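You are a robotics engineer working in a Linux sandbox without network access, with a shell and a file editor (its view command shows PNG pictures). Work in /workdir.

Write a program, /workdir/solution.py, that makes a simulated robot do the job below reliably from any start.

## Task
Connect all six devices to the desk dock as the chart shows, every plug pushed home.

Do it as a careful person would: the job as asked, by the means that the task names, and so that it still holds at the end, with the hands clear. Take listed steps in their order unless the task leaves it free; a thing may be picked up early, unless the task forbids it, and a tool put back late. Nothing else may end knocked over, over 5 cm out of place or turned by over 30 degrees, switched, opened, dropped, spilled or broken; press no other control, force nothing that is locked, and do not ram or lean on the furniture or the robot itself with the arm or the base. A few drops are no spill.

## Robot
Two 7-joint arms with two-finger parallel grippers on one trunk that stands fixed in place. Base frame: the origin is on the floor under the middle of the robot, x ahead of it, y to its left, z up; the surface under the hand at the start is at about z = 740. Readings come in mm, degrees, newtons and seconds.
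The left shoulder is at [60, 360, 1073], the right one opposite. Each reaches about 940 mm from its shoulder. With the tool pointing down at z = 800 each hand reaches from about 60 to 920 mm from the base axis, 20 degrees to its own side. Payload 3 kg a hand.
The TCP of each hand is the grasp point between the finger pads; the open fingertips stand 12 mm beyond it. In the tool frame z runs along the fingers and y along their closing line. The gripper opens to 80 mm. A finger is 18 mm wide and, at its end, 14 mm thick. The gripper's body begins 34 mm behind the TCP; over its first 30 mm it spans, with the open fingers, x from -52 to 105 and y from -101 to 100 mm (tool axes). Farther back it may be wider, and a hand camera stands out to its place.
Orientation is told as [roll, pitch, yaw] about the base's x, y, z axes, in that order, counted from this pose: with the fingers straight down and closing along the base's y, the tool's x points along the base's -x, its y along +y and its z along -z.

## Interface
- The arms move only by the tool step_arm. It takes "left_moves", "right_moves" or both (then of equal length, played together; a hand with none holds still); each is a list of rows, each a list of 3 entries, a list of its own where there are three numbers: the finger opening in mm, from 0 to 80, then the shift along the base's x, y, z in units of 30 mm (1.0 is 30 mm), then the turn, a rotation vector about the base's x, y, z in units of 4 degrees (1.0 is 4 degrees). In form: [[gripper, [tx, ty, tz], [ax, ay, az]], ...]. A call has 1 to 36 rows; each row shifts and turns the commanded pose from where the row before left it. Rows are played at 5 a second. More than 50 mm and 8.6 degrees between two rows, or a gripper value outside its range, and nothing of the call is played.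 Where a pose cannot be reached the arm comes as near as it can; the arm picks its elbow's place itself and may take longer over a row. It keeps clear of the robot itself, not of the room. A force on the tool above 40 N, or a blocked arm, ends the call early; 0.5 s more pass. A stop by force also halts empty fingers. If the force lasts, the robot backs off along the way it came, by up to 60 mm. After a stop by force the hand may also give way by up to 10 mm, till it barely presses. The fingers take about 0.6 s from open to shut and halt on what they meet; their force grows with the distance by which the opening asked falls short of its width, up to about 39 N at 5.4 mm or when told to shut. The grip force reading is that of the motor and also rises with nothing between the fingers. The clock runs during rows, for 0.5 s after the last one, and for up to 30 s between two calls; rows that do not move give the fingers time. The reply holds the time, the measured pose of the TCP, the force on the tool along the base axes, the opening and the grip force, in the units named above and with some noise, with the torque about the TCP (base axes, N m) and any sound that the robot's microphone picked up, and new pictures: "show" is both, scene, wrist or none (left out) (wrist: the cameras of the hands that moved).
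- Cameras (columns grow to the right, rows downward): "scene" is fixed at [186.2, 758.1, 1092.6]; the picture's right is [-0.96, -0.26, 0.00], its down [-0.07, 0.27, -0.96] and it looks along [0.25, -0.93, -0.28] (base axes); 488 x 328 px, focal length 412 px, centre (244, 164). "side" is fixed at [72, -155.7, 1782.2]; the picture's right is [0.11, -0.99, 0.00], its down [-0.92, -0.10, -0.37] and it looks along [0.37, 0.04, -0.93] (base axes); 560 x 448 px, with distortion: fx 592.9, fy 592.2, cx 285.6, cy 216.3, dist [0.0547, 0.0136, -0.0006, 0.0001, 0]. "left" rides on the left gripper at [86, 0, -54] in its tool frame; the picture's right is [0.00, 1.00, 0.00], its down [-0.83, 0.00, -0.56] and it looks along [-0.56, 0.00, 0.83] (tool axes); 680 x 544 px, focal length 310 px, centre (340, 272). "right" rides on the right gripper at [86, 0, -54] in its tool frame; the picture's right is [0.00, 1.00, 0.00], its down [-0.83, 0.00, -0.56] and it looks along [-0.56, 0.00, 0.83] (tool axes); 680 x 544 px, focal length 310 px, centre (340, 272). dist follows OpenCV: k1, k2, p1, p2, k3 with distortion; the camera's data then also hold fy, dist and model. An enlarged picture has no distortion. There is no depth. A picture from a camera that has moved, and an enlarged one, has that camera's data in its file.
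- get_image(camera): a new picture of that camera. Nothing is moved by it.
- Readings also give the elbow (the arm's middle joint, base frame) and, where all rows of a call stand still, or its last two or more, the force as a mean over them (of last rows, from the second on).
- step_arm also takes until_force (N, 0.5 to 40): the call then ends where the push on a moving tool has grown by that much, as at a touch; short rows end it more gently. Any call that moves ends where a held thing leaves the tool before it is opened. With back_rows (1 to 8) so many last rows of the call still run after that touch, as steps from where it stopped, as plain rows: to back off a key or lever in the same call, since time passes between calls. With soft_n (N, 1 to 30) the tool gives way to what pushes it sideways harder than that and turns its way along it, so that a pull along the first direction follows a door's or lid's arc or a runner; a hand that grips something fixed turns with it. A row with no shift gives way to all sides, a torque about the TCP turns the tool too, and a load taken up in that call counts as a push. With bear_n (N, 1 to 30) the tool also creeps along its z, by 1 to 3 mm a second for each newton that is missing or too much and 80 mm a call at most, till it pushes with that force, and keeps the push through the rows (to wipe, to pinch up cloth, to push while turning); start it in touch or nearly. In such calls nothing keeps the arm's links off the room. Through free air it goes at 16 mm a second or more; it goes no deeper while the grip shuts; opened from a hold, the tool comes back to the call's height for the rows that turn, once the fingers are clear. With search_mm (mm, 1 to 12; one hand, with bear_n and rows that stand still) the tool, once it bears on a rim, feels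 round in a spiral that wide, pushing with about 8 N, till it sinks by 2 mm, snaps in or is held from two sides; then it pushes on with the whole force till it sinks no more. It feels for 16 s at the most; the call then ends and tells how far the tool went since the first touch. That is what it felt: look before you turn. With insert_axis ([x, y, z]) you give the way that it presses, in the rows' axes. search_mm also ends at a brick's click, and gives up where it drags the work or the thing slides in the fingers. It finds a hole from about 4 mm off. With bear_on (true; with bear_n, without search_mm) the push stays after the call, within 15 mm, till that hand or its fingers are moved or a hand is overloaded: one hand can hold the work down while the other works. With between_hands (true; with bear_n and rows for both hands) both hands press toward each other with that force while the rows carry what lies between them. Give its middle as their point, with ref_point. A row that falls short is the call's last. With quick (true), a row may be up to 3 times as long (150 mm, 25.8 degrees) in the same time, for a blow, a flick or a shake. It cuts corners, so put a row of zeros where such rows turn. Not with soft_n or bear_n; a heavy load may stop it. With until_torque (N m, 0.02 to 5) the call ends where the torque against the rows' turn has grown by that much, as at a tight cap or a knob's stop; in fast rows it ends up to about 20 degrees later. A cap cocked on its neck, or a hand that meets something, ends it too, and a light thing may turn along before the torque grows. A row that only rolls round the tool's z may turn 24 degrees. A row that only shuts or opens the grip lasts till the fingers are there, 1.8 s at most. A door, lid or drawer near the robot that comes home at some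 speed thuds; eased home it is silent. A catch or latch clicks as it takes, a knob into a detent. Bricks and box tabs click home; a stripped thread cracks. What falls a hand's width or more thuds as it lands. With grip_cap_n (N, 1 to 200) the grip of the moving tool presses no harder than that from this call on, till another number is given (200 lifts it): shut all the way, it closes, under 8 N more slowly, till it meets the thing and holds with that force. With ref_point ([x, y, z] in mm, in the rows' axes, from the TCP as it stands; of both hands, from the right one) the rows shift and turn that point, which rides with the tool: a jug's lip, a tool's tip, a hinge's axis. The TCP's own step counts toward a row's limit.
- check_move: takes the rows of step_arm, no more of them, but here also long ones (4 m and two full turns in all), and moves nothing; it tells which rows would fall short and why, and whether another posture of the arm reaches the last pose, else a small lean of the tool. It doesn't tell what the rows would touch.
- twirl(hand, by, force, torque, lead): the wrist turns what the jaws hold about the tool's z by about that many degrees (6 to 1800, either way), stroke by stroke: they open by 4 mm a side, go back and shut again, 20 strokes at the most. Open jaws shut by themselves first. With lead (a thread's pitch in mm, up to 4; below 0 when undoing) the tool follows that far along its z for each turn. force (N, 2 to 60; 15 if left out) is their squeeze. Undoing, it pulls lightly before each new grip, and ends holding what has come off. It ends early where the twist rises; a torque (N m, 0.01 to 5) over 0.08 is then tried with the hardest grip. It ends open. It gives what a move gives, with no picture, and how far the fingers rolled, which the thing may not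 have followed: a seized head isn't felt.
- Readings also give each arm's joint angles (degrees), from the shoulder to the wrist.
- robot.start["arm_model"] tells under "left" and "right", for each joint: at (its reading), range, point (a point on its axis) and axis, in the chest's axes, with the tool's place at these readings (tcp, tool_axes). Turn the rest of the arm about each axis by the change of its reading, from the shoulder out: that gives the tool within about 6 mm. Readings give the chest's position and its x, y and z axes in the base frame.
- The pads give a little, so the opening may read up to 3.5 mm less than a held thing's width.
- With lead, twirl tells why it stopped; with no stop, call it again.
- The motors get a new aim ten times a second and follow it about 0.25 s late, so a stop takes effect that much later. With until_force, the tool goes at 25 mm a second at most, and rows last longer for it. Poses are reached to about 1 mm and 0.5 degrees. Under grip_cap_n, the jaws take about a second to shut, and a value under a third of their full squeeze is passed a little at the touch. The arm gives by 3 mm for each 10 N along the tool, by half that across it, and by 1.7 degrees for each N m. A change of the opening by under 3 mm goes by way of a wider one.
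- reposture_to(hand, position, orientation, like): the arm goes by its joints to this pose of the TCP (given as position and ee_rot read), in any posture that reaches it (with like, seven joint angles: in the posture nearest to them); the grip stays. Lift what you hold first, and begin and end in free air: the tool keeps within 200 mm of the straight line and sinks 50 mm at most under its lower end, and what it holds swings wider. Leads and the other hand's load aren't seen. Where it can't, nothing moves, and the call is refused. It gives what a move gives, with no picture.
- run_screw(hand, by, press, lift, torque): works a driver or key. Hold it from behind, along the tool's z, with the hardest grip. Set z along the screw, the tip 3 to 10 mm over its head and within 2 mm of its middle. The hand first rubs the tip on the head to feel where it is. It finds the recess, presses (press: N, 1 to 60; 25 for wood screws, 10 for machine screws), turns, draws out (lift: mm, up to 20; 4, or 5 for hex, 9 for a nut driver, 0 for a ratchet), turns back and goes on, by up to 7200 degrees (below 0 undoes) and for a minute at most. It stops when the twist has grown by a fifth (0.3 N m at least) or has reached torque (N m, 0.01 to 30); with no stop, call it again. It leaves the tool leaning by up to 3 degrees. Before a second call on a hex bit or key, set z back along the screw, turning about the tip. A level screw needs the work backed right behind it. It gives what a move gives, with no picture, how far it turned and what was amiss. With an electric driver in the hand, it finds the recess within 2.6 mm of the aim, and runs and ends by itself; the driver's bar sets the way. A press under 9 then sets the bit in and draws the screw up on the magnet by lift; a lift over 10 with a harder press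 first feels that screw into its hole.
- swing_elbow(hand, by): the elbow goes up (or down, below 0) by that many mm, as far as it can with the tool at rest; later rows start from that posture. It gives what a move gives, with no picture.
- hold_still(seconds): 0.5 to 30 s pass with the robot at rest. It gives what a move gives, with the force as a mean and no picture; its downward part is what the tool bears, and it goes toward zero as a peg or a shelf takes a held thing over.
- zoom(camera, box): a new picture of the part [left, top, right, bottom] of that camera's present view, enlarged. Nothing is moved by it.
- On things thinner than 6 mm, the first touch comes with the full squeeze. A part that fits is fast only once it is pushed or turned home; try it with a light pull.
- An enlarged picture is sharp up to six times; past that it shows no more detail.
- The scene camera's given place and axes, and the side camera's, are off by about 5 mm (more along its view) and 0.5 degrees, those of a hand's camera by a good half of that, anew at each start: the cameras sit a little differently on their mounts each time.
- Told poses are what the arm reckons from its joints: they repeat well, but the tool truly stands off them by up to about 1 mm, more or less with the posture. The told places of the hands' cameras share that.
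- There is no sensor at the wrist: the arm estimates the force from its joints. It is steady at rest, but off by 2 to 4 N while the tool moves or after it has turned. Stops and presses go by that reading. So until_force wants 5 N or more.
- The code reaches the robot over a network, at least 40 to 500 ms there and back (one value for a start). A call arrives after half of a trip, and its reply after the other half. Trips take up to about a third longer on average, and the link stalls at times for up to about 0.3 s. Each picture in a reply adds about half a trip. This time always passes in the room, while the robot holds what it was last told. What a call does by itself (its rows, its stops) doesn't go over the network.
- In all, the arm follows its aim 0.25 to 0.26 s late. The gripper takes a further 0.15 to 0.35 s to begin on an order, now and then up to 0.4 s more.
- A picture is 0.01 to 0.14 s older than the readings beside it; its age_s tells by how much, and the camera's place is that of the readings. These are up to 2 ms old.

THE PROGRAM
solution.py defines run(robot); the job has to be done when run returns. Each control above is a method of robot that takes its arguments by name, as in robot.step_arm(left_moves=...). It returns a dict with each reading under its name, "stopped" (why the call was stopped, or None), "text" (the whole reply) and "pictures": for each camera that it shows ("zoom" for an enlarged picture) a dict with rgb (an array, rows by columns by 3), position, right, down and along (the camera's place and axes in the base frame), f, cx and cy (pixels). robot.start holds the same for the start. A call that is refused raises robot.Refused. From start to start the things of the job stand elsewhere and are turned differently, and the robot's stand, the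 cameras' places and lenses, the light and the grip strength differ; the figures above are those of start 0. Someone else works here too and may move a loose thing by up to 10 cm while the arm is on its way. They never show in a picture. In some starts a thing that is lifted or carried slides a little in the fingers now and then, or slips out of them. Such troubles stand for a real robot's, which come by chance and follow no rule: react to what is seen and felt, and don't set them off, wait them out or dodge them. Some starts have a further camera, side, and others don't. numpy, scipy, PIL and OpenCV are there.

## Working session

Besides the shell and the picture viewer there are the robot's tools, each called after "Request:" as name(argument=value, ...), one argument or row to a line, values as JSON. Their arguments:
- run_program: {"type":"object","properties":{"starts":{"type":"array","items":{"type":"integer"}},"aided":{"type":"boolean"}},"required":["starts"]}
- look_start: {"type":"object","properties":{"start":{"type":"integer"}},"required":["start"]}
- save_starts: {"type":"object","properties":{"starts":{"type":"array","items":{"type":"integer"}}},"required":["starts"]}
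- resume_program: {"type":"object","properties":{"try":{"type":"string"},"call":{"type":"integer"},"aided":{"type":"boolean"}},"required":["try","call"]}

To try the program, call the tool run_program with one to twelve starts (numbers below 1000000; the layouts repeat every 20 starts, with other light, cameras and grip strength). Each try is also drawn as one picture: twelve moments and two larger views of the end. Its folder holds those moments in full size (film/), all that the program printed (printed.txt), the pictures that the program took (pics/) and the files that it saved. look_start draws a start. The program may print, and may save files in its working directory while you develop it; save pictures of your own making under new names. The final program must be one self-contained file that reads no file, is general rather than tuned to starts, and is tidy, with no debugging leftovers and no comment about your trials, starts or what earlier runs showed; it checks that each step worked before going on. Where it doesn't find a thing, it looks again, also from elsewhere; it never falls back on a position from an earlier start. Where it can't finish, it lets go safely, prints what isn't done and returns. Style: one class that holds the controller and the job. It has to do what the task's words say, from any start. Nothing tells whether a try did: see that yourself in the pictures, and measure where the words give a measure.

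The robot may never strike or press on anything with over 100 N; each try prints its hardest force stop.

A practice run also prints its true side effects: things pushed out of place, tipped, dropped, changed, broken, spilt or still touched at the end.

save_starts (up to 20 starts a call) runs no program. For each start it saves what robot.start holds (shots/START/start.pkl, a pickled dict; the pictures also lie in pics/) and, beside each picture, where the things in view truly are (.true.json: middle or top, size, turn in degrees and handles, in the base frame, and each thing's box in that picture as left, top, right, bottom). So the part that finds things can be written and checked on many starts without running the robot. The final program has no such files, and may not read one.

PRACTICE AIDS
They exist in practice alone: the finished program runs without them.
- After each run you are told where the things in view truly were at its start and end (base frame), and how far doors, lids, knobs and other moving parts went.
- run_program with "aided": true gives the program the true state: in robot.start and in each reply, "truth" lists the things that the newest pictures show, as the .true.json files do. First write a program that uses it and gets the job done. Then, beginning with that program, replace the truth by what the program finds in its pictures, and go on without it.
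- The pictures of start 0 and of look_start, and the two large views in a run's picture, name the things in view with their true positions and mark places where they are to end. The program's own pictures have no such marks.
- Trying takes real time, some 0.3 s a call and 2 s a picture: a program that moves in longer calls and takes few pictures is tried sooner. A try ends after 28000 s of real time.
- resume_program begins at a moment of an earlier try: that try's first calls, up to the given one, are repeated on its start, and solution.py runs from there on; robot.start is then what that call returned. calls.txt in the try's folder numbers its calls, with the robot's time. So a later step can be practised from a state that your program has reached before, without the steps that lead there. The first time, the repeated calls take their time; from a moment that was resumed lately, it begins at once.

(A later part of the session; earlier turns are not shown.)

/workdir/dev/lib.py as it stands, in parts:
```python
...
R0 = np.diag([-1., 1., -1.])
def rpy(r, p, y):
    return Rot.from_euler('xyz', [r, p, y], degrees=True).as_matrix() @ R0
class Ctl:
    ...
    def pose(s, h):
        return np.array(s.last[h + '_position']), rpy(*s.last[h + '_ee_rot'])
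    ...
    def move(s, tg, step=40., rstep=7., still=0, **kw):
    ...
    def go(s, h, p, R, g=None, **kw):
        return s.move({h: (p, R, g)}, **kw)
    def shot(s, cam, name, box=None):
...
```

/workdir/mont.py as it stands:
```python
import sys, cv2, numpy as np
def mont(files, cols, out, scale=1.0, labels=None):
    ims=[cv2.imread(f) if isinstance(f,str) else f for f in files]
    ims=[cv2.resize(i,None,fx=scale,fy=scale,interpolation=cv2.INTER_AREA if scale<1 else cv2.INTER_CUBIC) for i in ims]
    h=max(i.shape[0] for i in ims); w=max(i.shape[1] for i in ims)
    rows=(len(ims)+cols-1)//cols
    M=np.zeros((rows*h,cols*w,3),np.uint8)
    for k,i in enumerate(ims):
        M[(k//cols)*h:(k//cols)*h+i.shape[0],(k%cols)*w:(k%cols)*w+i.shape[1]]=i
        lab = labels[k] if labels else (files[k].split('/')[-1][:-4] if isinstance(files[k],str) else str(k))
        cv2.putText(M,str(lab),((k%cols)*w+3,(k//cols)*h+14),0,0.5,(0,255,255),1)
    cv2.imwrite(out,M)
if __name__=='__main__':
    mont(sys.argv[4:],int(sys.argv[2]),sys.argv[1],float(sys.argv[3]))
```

```bash
cd /workdir; ls runs/002_start1 runs/002_start1/*/ ; head -c 3000 runs/002_start1/printed.txt; cat runs/002_start1/calls.txt | cut -c1-200 | head
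```

```text
runs/002_start1:
calls.txt
film
film.png
pics
printed.txt
solution.py
x_l0.pkl
x_l0z.pkl
x_l1.pkl
x_l1z.pkl
x_l2.pkl
x_l2z.pkl
x_l3.pkl
x_l3z.pkl
x_l4.pkl
x_l4z.pkl
x_ov2L.pkl
x_ov2R.pkl
x_ovL.pkl
x_ovLz.pkl
x_ovR.pkl
x_r0.pkl
x_r0z.pkl
x_r1.pkl
x_r1z.pkl
x_r2.pkl
x_r2z.pkl
x_r3.pkl
x_r3z.pkl
x_sc.pkl
x_sd.pkl

runs/002_start1/film/:
00_0s.png
01_0s.png
02_6s.png
03_6s.png
04_6s.png
05_11s.png
06_11s.png
07_16s.png
08_16s.png
09_16s.png
10_16s.png
11_16s.png

runs/002_start1/pics/:
000_left.json
000_left.png
000_right.json
000_right.png
000_scene.json
000_scene.png
000_side.json
000_side.png
002_left.json
002_left.png
003_right.json
003_right.png
004_zoom.json
004_zoom.png
006_left.json
006_left.png
007_right.json
007_right.png
010_left.json
010_left.png
011_right.json
011_right.png
012_zoom.json
012_zoom.png
013_zoom.json
013_zoom.png
015_left.json
015_left.png
016_right.json
016_right.png
017_zoom.json
017_zoom.png
018_zoom.json
018_zoom.png
020_left.json
020_left.png
021_right.json
021_right.png
022_zoom.json
022_zoom.png
024_zoom.json
024_zoom.png
026_left.json
026_left.png
027_right.json
027_right.png
028_zoom.json
028_zoom.png
029_zoom.json
029_zoom.png
031_left.json
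031_left.png
032_zoom.json
032_zoom.png
033_scene.json
033_scene.png
034_side.json
034_side.png
move left [480 230 950] got [479.8 230.1 950. ] [0.0, 0.1, 0.0] F [-0.6, -1.4, 1.9] w 80.0 t 1.6 None
move right [ 480 -250  950] got [ 479.7 -250.5  949.9] [-0.1, -0.1, 0.0] F [0.8, -2.9, 0.0] w 80.0 t 1.6 None
{'stopped': None, 'text': 'taken', 'taken': ''} {'position': array([ 394.6,  231.2, 1005.3]), 'right': array([-8.e-04,  1.e+00, -1.e-04]), 'down': array([8.269e-01, 6.000e-04, 5.623e-01]), 'along': array([ 5.623e-01,  4.000e-04, -8.269e-01]), 'f': 309.6, 'cx': 340.0, 'cy': 272.0, 'age_s': 0.047, 'rgb': (544, 680, 3)}
{'stopped': None, 'text': '2.00 times; it has an f, cx and cy of its own', '2.00 times; it has an f, cx and cy of its own': ''} {'position': array([ 394.4,  231. , 1004.9]), 'right': array([-6.e-04,  1.e+00,  3.e-04]), 'down': array([8.269e-01, 2.000e-04, 5.623e-01]), 'along': array([ 5.623e-01,  6.000e-04, -8.269e-01]), 'f': 619.2, 'cx': 340.0, 'cy': 272.0, 'age_s': 0.043, 'rgb': (544, 680, 3)}
move left [400 230 900] got [399.6 230.1 899.6] [-0.1, 29.9, -0.2] F [1.6, 0.1, 0.7] w 80.0 t 3.9 None
move right [ 400 -250  900] got [ 400.1 -249.2  899.9] [0.1, 29.8, 0.0] F [1.6, -0.5, 2.0] w 80.0 t 3.9 None
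move left [520 340 800] got [505.3 326.1 814.6] [-0.1, 3.8, -0.4] F [-0.1, 0.3, 0.1] w 80.0 t 6.1 stopped in row 5 (left hand): the force on the tool passed its limit at 40 N (the readings are from after the stop); the commanded pose is now the measured one
move right [ 520 -130  800] got [ 507.3 -144.4  810.3] [-0.7, 4.0, -0.6] F [-0.5, -5.0, 0.5] w 80.0 t 6.1 stopped in row 5 (left hand): the force on the tool passed its limit at 40 N (the readings are from after the stop); the commanded pose is now the measured one
move left [520 265 800] got [511.5 300.1 809.2] [0.1, 1.7, -0.3] F [-0.6, -1.8, 1.3] w 80.0 t 8.2 stopped in row 4 (left hand): the force on the tool passed its limit at 40 N (the readings are from after the stop); the commanded pose is now the measured one
move right [ 520 -290  800] got [ 511.4 -203.7  809. ] [-0.3, 2.3, 0.2] F [0.8, 0.9, -1.0] w 80.0 t 8.2 stopped in row 4 (left hand): the force on the tool passed its limit at 40 N (the readings are from after the stop); the commanded pose is now the measured one
move left [520 170 800] got [515.2 241.6 808.3] [-0.1, -0.5, 1.3] F [-4.8, 2.1, 4.9] w 80.0 t 10.6 stopped in row 4 (right hand): the force on the tool passed its limit at 40 N (the readings are from after the stop); the commanded pose is now the measured one
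move right [ 520 -390  800] got [ 517.5 -290.3  807.9] [-0.1, 0.0, 0.4] F [1.1, -1.0, -2.2] w 80.0 t 10.6 stopped in row 4 (right hand): the force on the tool passed its limit at 40 N (the readings are from after the stop); the commanded pose is now the measured one
move left [520  60 800] got [515.9 189.5 807.3] [0.2, -0.5, 1.5] F [0.0, 4.2, 2.7] w 80.0 t 12.6 stopped in row 3 (right hand): the force on the tool passed its limit at 40 N (the readings are from after the stop); the commanded pose is now the measured one
move right [ 520 -480  800]1 1.6 s step_arm
2 1.8 s get_image
3 2.0 s get_image
4 2.2 s zoom
5 3.9 s step_arm
6 4.1 s get_image
7 4.3 s get_image
8 6.1 s step_arm
9 6.3 s get_image
10 6.5 s get_image
```

View /workdir/runs/002_start1/film.png

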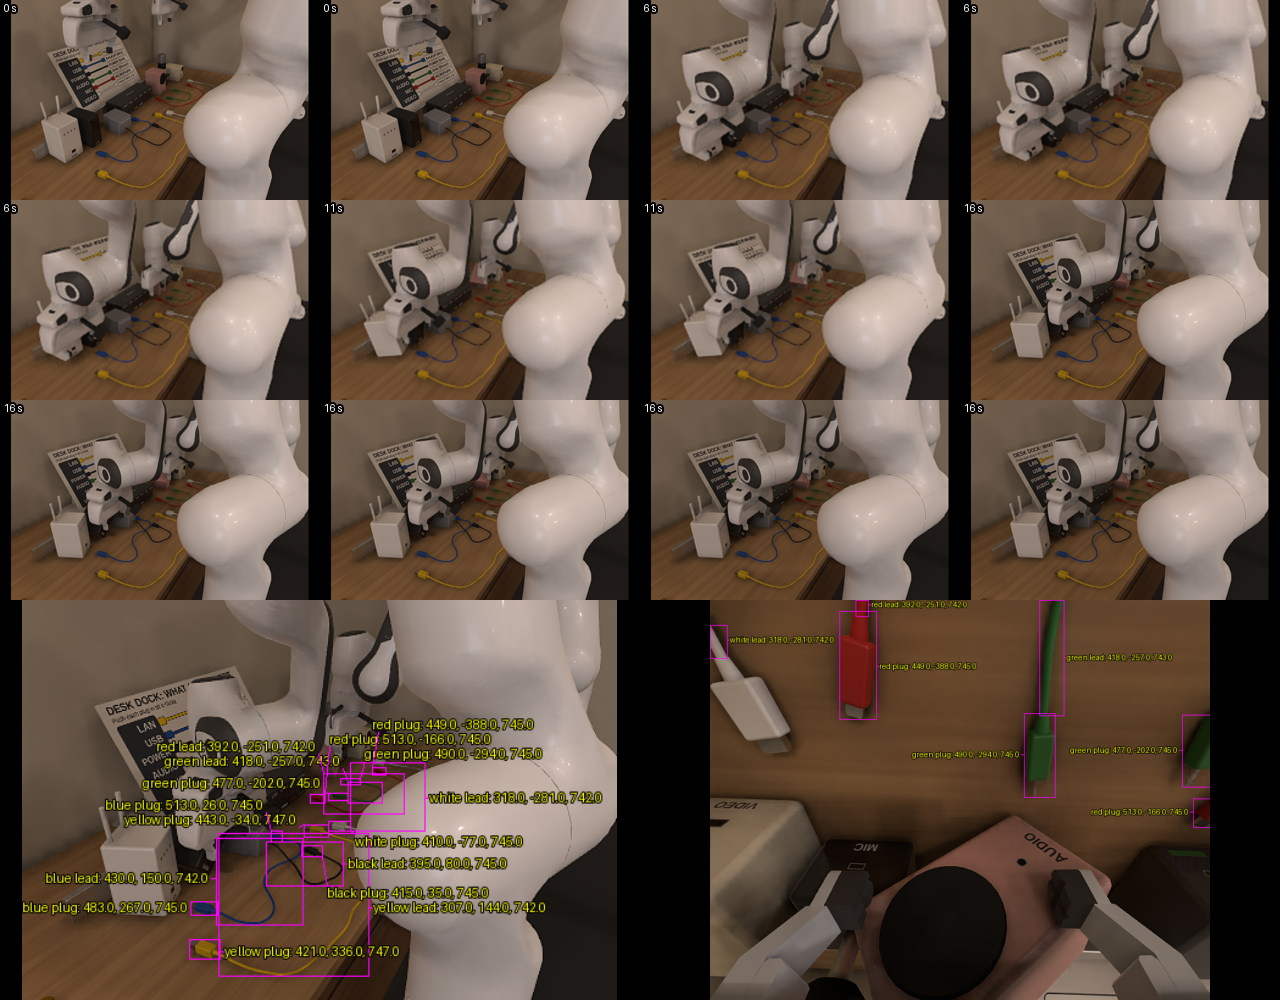

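```bash
cd /workdir; cat > dev/vx.py <<'EOF'
import sys,pickle,cv2,numpy as np
sys.path.insert(0,'/workdir')
from mont import mont
# usage: vx.py run out cols scale names...
run,out,cols,scale=sys.argv[1:5]
ims=[]
for n in sys.argv[5:]:
    d=pickle.load(open(f'{run}/x_{n}.pkl','rb'))
    im=d['rgb'][:,:,::-1]
    if d['cam'] in('left','right'): im=im[::-1,::-1]
    im=(255*(im/255.)**0.7).astype(np.uint8)
    ims.append(im.copy())
mont(ims,int(cols),out,float(scale),sys.argv[5:])
EOF
python3 dev/vx.py runs/002_start1 v/a.png 2 1.0 ovL ovR ov2L ov2R
```

```text
(no output)
```

View /workdir/v/a.png

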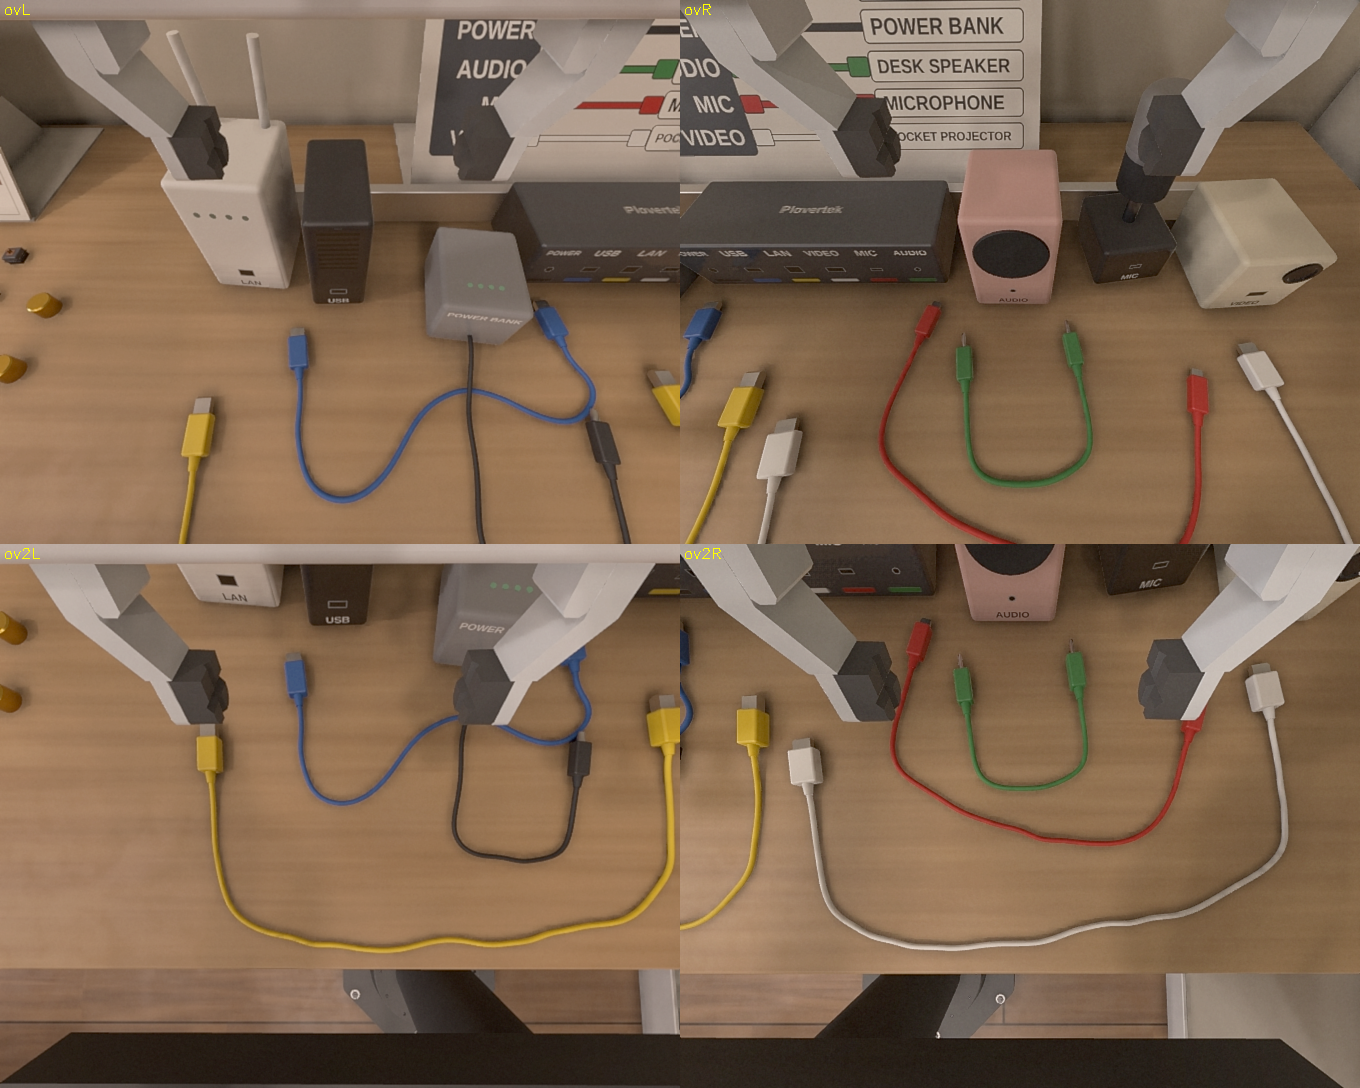

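```bash
cd /workdir; cat > dev/geo.py <<'EOF'
import numpy as np, pickle, cv2
def load(run,n): return pickle.load(open(f'/workdir/runs/{run}/x_{n}.pkl','rb'))
def camR(d):
    R=np.array([d['right'],d['down'],d['along']],float); u,s,v=np.linalg.svd(R); return u@v
def proj(d,P):
    q=(np.asarray(P,float)-d['position'])@camR(d).T
    return np.stack([d['cx']+d['f']*q[...,0]/q[...,2],d['cy']+d['f']*q[...,1]/q[...,2]],-1)
def ray(d,uv):
    uv=np.asarray(uv,float)
    v=np.stack([(uv[...,0]-d['cx'])/d['f'],(uv[...,1]-d['cy'])/d['f'],np.ones(uv.shape[:-1])],-1)@camR(d)
    return v/np.linalg.norm(v,axis=-1,keepdims=True)
def onz(d,uv,z):
    v=ray(d,uv); return d['position']+v*((z-d['position'][2])/v[...,2])[...,None]
def rect(d,o,a,b,na,nb):
    P=np.asarray(o)+np.arange(nb)[:,None,None]*np.asarray(b)+np.arange(na)[None,:,None]*np.asarray(a)
    uv=(proj(d,P)-0.5).astype(np.float32)
    return cv2.remap(d['rgb'],uv[...,0],uv[...,1],cv2.INTER_CUBIC)
def gam(im,g=0.7): return (255*(np.clip(im,0,255)/255.)**g).astype(np.uint8)
EOF
python3 - <<'EOF'
import sys; sys.path.insert(0,'dev')
from geo import *
out=[]
for n,y0 in (('ovL',450),('ovR',-50)):
    d=load('002_start1',n)
    im=gam(rect(d,[700,y0,740],[0,-.5,0],[-.5,0,0],1000,600))[:,:,::-1].copy()
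    for x in range(400,701,50):
        cv2.line(im,(0,(700-x)*2),(999,(700-x)*2),(0,255,255),1); cv2.putText(im,str(x),(0,(700-x)*2),0,.4,(0,255,255))
    for y in range(y0,y0-500,-50):
        cv2.line(im,((y0-y)*2,0),((y0-y)*2,599),(0,255,255),1); cv2.putText(im,str(y),((y0-y)*2,590),0,.4,(0,255,255))
    out.append(im)
cv2.imwrite('v/a.png',np.hstack(out))
EOF
```

```text
(no output)
```

View /workdir/v/a.png

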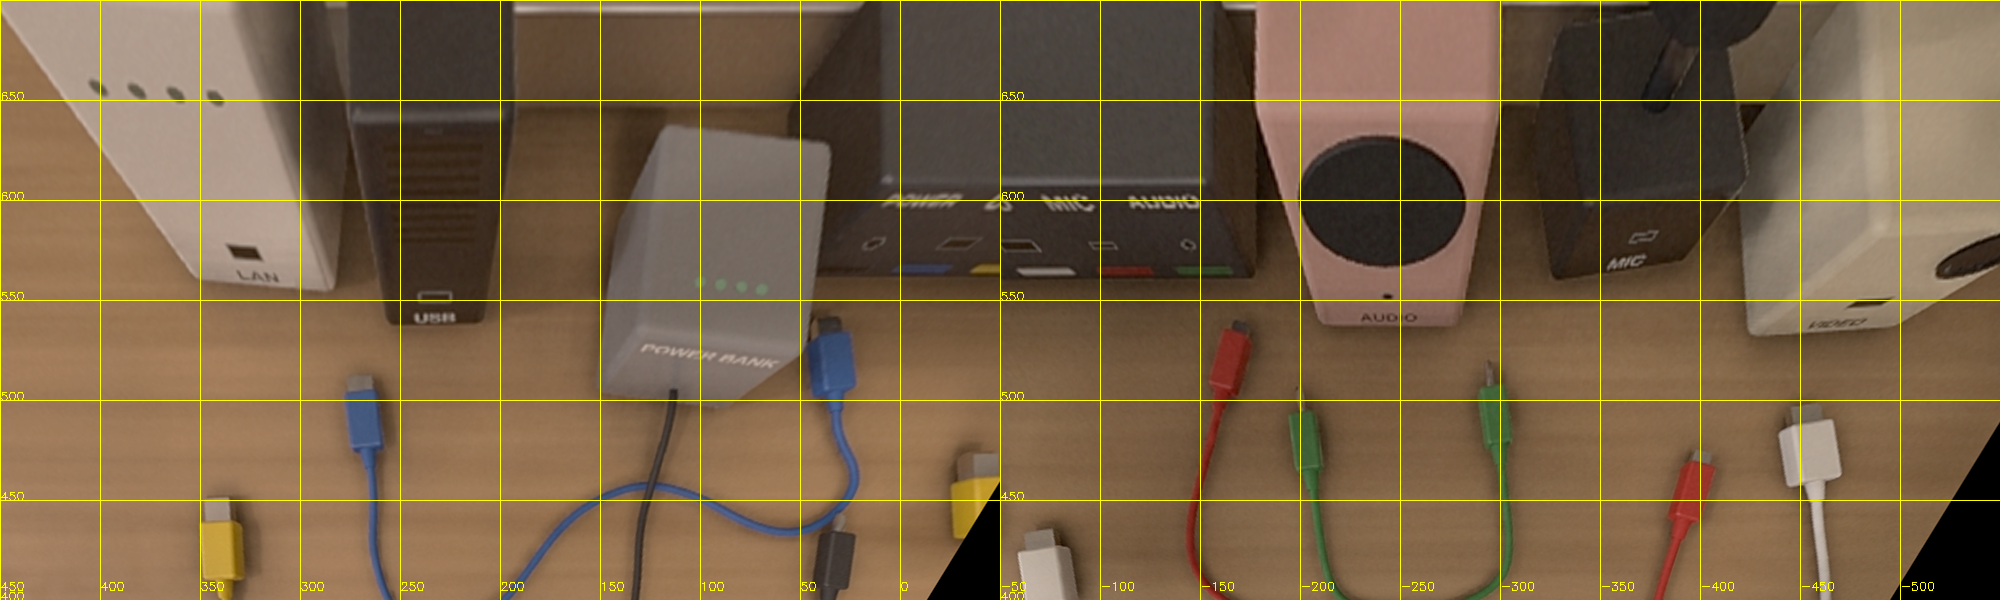

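```bash
cd /workdir; cat >> dev/lib.py <<'EOF'
    def cam(s, h):
        p, R = s.pose(h)
        A = np.array([[0, 1, 0], [-.8268, 0, -.5625], [-.5625, 0, .8268]]) @ R.T
        return p + R @ np.array([86., 0, -54]), A
    def zoom_at(s, h, name, P, k):
        c, A = s.cam(h); q = A @ (np.array(P, float) - c)
        u, v = 340 + 309.6 * q[0] / q[2], 272 + 309.6 * q[1] / q[2]
        w, hh = int(round(680 / k / 5)) * 5, int(round(680 / k / 5)) * 4
        l = int(np.clip(u - w / 2, 0, 680 - w)); t = int(np.clip(v - hh / 2, 0, 544 - hh))
        return s.shot(h, name, [l, t, l + w, t + hh])
EOF
cat > dev/e2.py <<'EOF'
def run(robot):
    c = Ctl(robot)
    D = rpy(0,0,0); T = rpy(0,-15,0)
    c.move({'left': ([430, 320, 950], D, 80), 'right': ([430, -460, 950], D, 80)})
    L = [('router', 558, 318), ('drive', 538, 233), ('bank', 500, 120), ('dockA', 562, 0), ('dockB', 562, -60)]
    Rr = [('proj', 535, -460), ('mic', 565, -358), ('spk', 538, -246), ('dockC', 562, -130)]
    for h, lst in (('left', L), ('right', Rr)):
        for n, x, y in lst:
            c.go(h, [x - 90, y, 800], T, still=2)
            c.shot(h, n + '_w')
            c.zoom_at(h, n + '_6', [x, y, 760], 6)
            c.zoom_at(h, n + '_2', [x, y, 785], 2.5)
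        c.go(h, [430, 320 if h == 'left' else -400, 950], D)
    for h, lst in (('left', L[:4]), ('right', Rr)):
        for n, x, y in lst:
            c.go(h, [x - 20, y - 50, 960], rpy(0, 10, 0), still=2)
            c.zoom_at(h, n + '_t', [x + 30, y, 790], 2)
        c.go(h, [430, 320 if h == 'left' else -400, 960], D)
    # hand seen by the other hand
    c.move({'left': ([450, 150, 900], D, 30), 'right': ([450, -60, 960], rpy(0, 0, 90), 80)}, still=2)
    c.shot('right', 'hand1')
    c.move({'right': ([450, -120, 930], rpy(35, 0, 0) @ R0 @ rpy(0, 0, 90), 80)}, still=2)
    c.shot('right', 'hand2')
    c.zoom_at('right', 'hand2z', [430, 150, 940], 1.6)
    c.zoom_at('right', 'hand2f', [450, 150, 905], 5)
    c.shot('left', 'fing30')
EOF
cat dev/lib.py dev/e2.py > solution.py
```

```text
(no output)
```

Request:
run_program(
  starts=[1],
  aided=true,
)

```text
start 1: the program ran to its end; ended at 50 s after 64 calls; force stops 0; side effects: none; picture: runs/003_start1/film.png
truly, at the start (base frame, mm): yellow lead middle [307.0, 144.0, 742.0]; yellow plug middle [443.0, -34.0, 747.0], turned -86.0 degrees; yellow plug middle [421.0, 336.0, 747.0], turned -87.0 degrees; blue lead middle [430.0, 151.0, 742.0]; blue plug middle [511.0, 38.0, 745.0], turned -83.0 degrees; blue plug middle [483.0, 267.0, 745.0], turned -83.0 degrees; black lead middle [388.0, 102.0, 744.0]; black plug middle [415.0, 36.0, 746.0], turned -98.0 degrees; green lead middle [418.0, -257.0, 743.0]; green plug middle [477.0, -202.0, 745.0], turned -82.0 degrees; green plug middle [490.0, -294.0, 745.0], turned -82.0 degrees; red lead middle [392.0, -251.0, 742.0]; red plug middle [513.0, -166.0, 745.0], turned -106.0 degrees; red plug middle [449.0, -388.0, 745.0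], turned -106.0 degrees; white lead middle [318.0, -281.0, 742.0]; white plug middle [410.0, -77.0, 745.0], turned -81.0 degrees
truly, at the end (base frame, mm): yellow lead middle [307.0, 144.0, 742.0]; yellow plug middle [443.0, -34.0, 747.0], turned -86.0 degrees; yellow plug middle [421.0, 336.0, 747.0], turned -87.0 degrees; blue lead middle [430.0, 151.0, 742.0]; blue plug middle [511.0, 38.0, 745.0], turned -83.0 degrees; blue plug middle [483.0, 267.0, 745.0], turned -83.0 degrees; black lead middle [388.0, 102.0, 744.0]; black plug middle [415.0, 36.0, 746.0], turned -98.0 degrees; green lead middle [418.0, -257.0, 743.0]; green plug middle [477.0, -202.0, 745.0], turned -82.0 degrees; green plug middle [490.0, -294.0, 745.0], turned -82.0 degrees; red lead middle [392.0, -251.0, 742.0]; red plug middle [513.0, -166.0, 745.0], turned -106.0 degrees; red plug middle [449.0, -388.0, 745.0], turned -106.0 degrees; white lead middle [318.0, -281.0, 742.0]; white plug middle [410.0, -77.0, 745.0], turned -81.0 degrees
4, 680, 3)}
move left [448 233 800] got [447.9 232.5 799.8] [0.1, -14.8, 0.1] F [-0.3, -1.1, 2.8] w 80.0 t 5.9 None
move left [410 120 800] got [410.1 120.  800.4] [0.1, -15.2, -0.4] F [0.7, -2.1, 1.7] w 80.0 t 8.2 None
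move left [472   0 800] got [ 4.724e+02 -2.000e-01  7.997e+02] [0.1, -15.2, 0.2] F [-0.2, 0.4, 1.2] w 80.0 t 10.7 None
move left [472 -60 800] got [471.5 -59.9 800.3] [-0.1, -14.8, 0.3] F [1.2, -1.1, 1.8] w 80.0 t 12.8 None
move left [430 320 950] got [429.4 320.  949. ] [-0.3, -0.1, -0.4] F [0.0, -2.2, 0.8] w 80.0 t 16.2 None
move right [ 445 -460  800] got [ 444.7 -460.1  800.2] [0.2, -14.9, 0.1] F [-0.3, -2.9, -0.5] w 80.0 t 18.8 None
move right [ 475 -358  800] got [ 474.5 -357.3  800.1] [-0.2, -15.2, 0.0] F [0.3, -1.0, -2.6] w 80.0 t 21.1 None
move right [ 448 -246  800] got [ 448.6 -245.9  800.4] [0.1, -15.1, -0.3] F [0.5, -0.7, -2.2] w 80.0 t 23.4 None
move right [ 472 -130  800] got [ 471.9 -130.3  800. ] [-0.1, -14.7, 0.2] F [1.3, -1.3, -0.9] w 80.0 t 25.7 None
move right [ 430 -400  950] got [ 445.6 -299.   892.7] [0.1, -6.0, 0.3] F [0.9, -1.3, -2.6] w 80.0 t 28.3 None
move left [538 268 960] got [538.2 268.  960.3] [-0.1, 9.9, 0.1] F [0.3, -0.8, 1.7] w 80.0 t 30.1 None
move left [518 183 960] got [518.2 183.4 960.4] [-0.1, 9.9, 0.1] F [1.1, 0.5, 1.2] w 80.0 t 32.0 None
move left [480  70 960] got [479.8  69.2 959.4] [0.1, 10.3, -0.2] F [0.4, -0.1, 0.8] w 80.0 t 33.8 None
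move left [542 -50 960] got [541.6 -49.3 960.1] [0.1, 9.7, -0.2] F [-0.2, 0.8, -1.0] w 80.0 t 35.9 None
move left [430 320 960] got [429.3 319.7 960.2] [0.0, 0.1, 0.2] F [0.1, -0.4, 0.3] w 80.0 t 38.8 None
move right [ 515 -510  960] got [ 446.1 -303.7  893. ] [0.1, -6.0, 0.2] F [0.1, 0.1, -0.4] w 80.0 t 39.7 None
move right [ 545 -408  960] got [ 447.2 -305.4  892.7] [0.1, -6.0, 0.2] F [0.2, 0.0, 0.4] w 80.0 t 40.7 None
move right [ 518 -296  960] got [ 448.1 -304.9  892.8] [0.1, -6.0, 0.2] F [0.0, -0.5, -0.3] w 80.0 t 41.8 None
move right [ 542 -180  960] got [ 448.3 -303.5  892.7] [0.1, -6.0, 0.2] F [0.7, -0.3, -1.4] w 80.0 t 42.9 None
move right [ 430 -400  960] got [ 446.6 -311.5  896.4] [0.4, -6.4, 0.1] F [1.0, -1.2, 0.0] w 80.0 t 43.9 None
move left [450 150 900] got [431.9 306.4 956. ] [0.0, 0.1, 0.2] F [1.4, 1.8, 1.1] w 29.6 t 45.3 None
move right [450 -60 960] got [ 446.  -302.1  899.1] [-0.1, -6.7, 3.6] F [0.8, -1.7, 1.0] w 80.0 t 45.3 None
move right [ 450 -120  930] got [ 448.8 -136.7  927.3] [2.3, -32.7, 80.5] F [-1.3, -6.4, 0.8] w 80.0 t 48.6 None
```

```bash
cd /workdir; python3 dev/vx.py runs/003_start1 v/a.png 3 0.9 router_6 drive_6 bank_6 dockA_6 dockB_6 dockC_6 spk_6 mic_6 proj_6;  python3 dev/vx.py runs/003_start1 v/b.png 3 0.9 router_2 drive_2 bank_2 dockA_2 dockB_2 dockC_2 spk_2 mic_2 proj_2
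```

```text
(no output)
```

View /workdir/v/a.png

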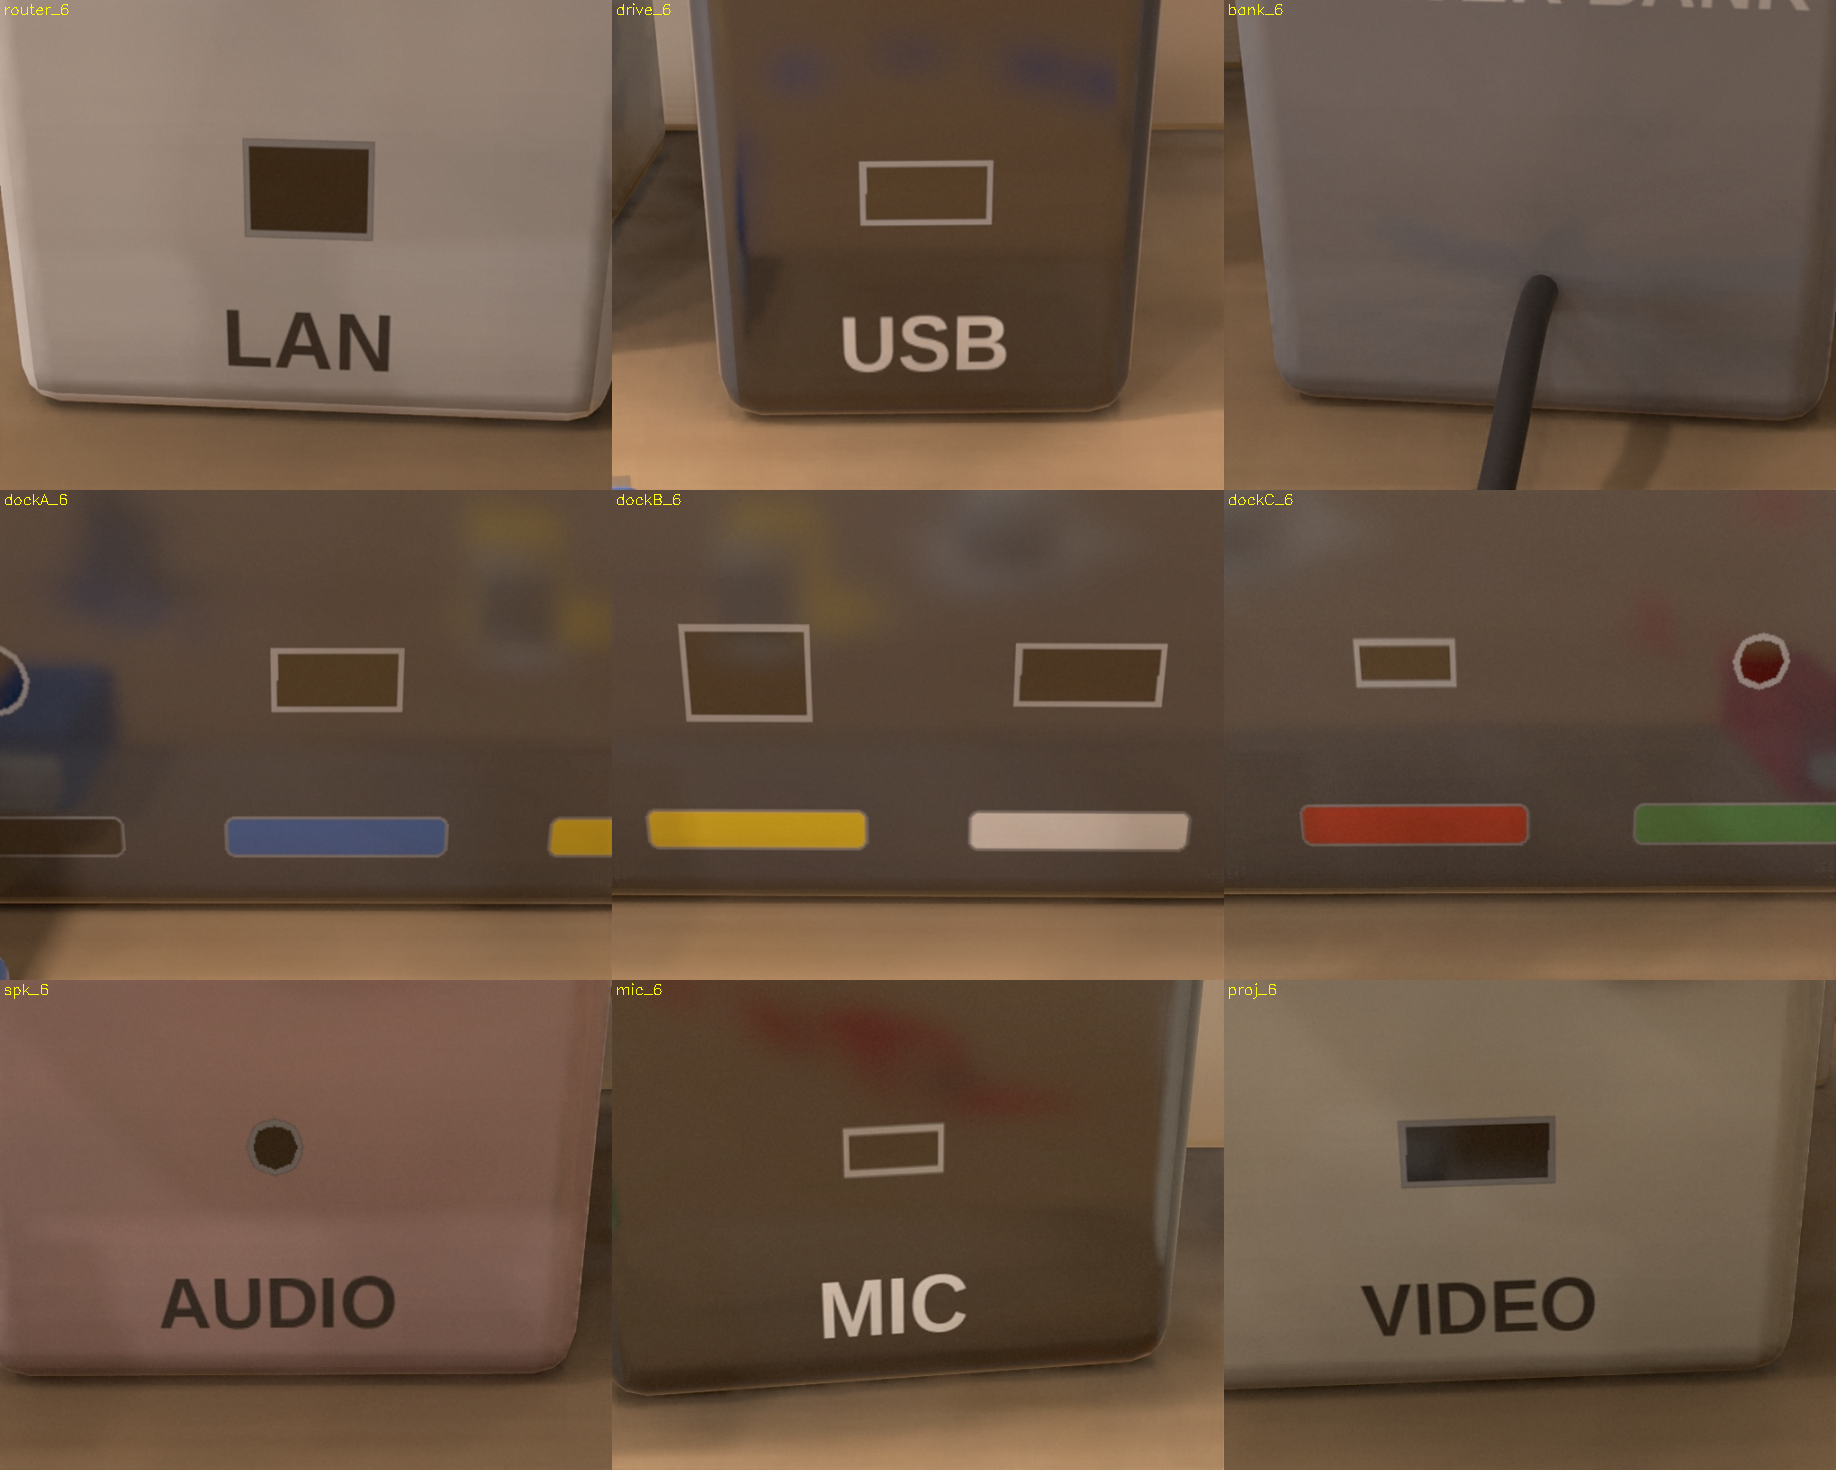

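View /workdir/v/b.png

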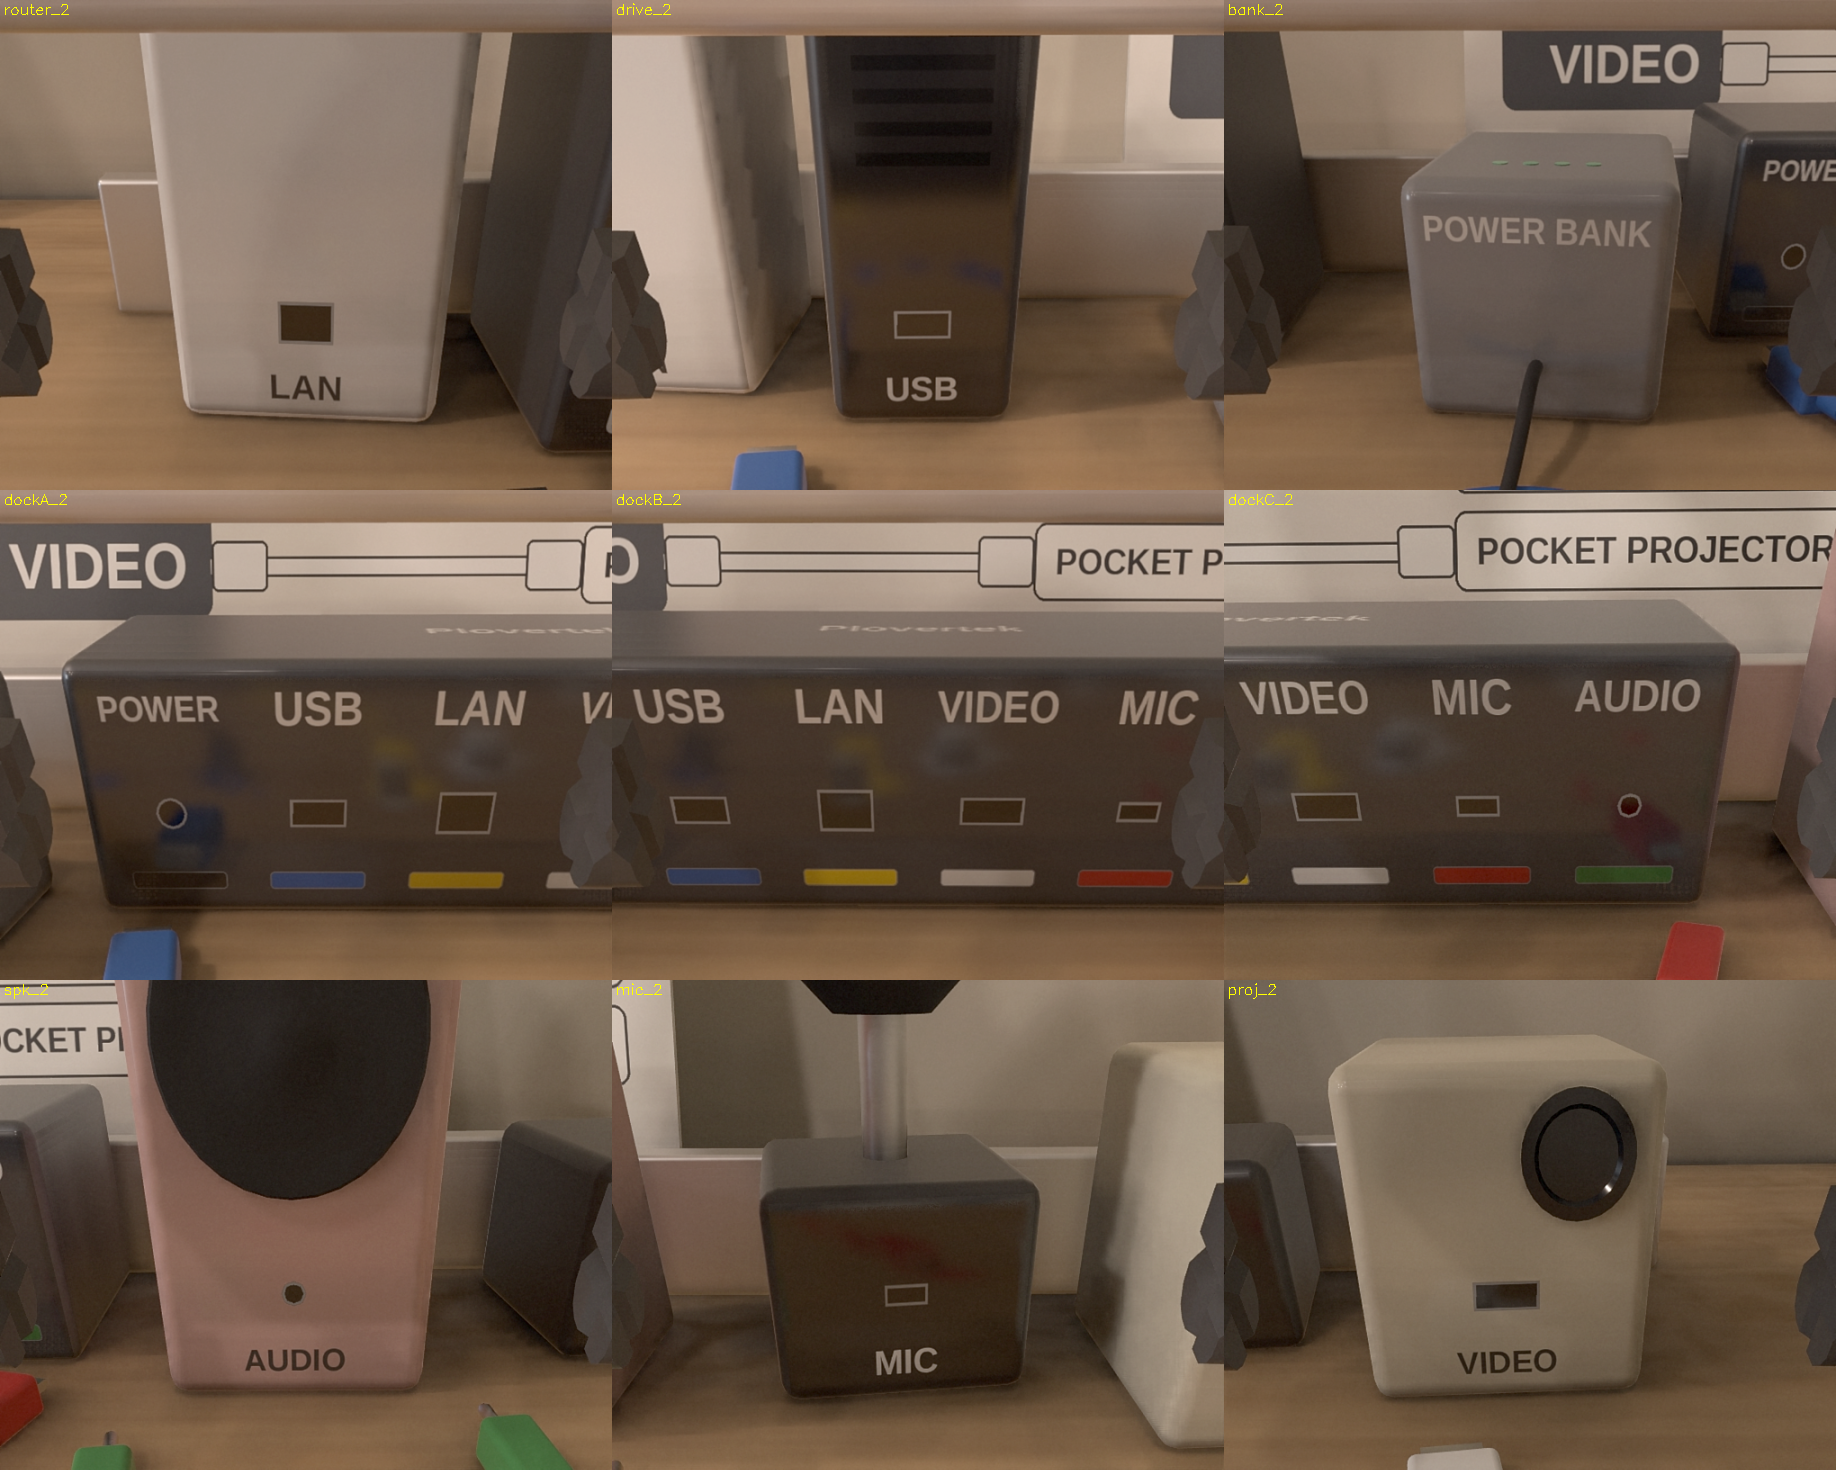

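```bash
cd /workdir; python3 dev/vx.py runs/003_start1 v/a.png 3 0.8 router_t drive_t bank_t dockA_t hand2 fing30; grep -c . runs/003_start1/printed.txt; grep -n "fell\|short" runs/003_start1/*.txt | head
```

```text
29
```

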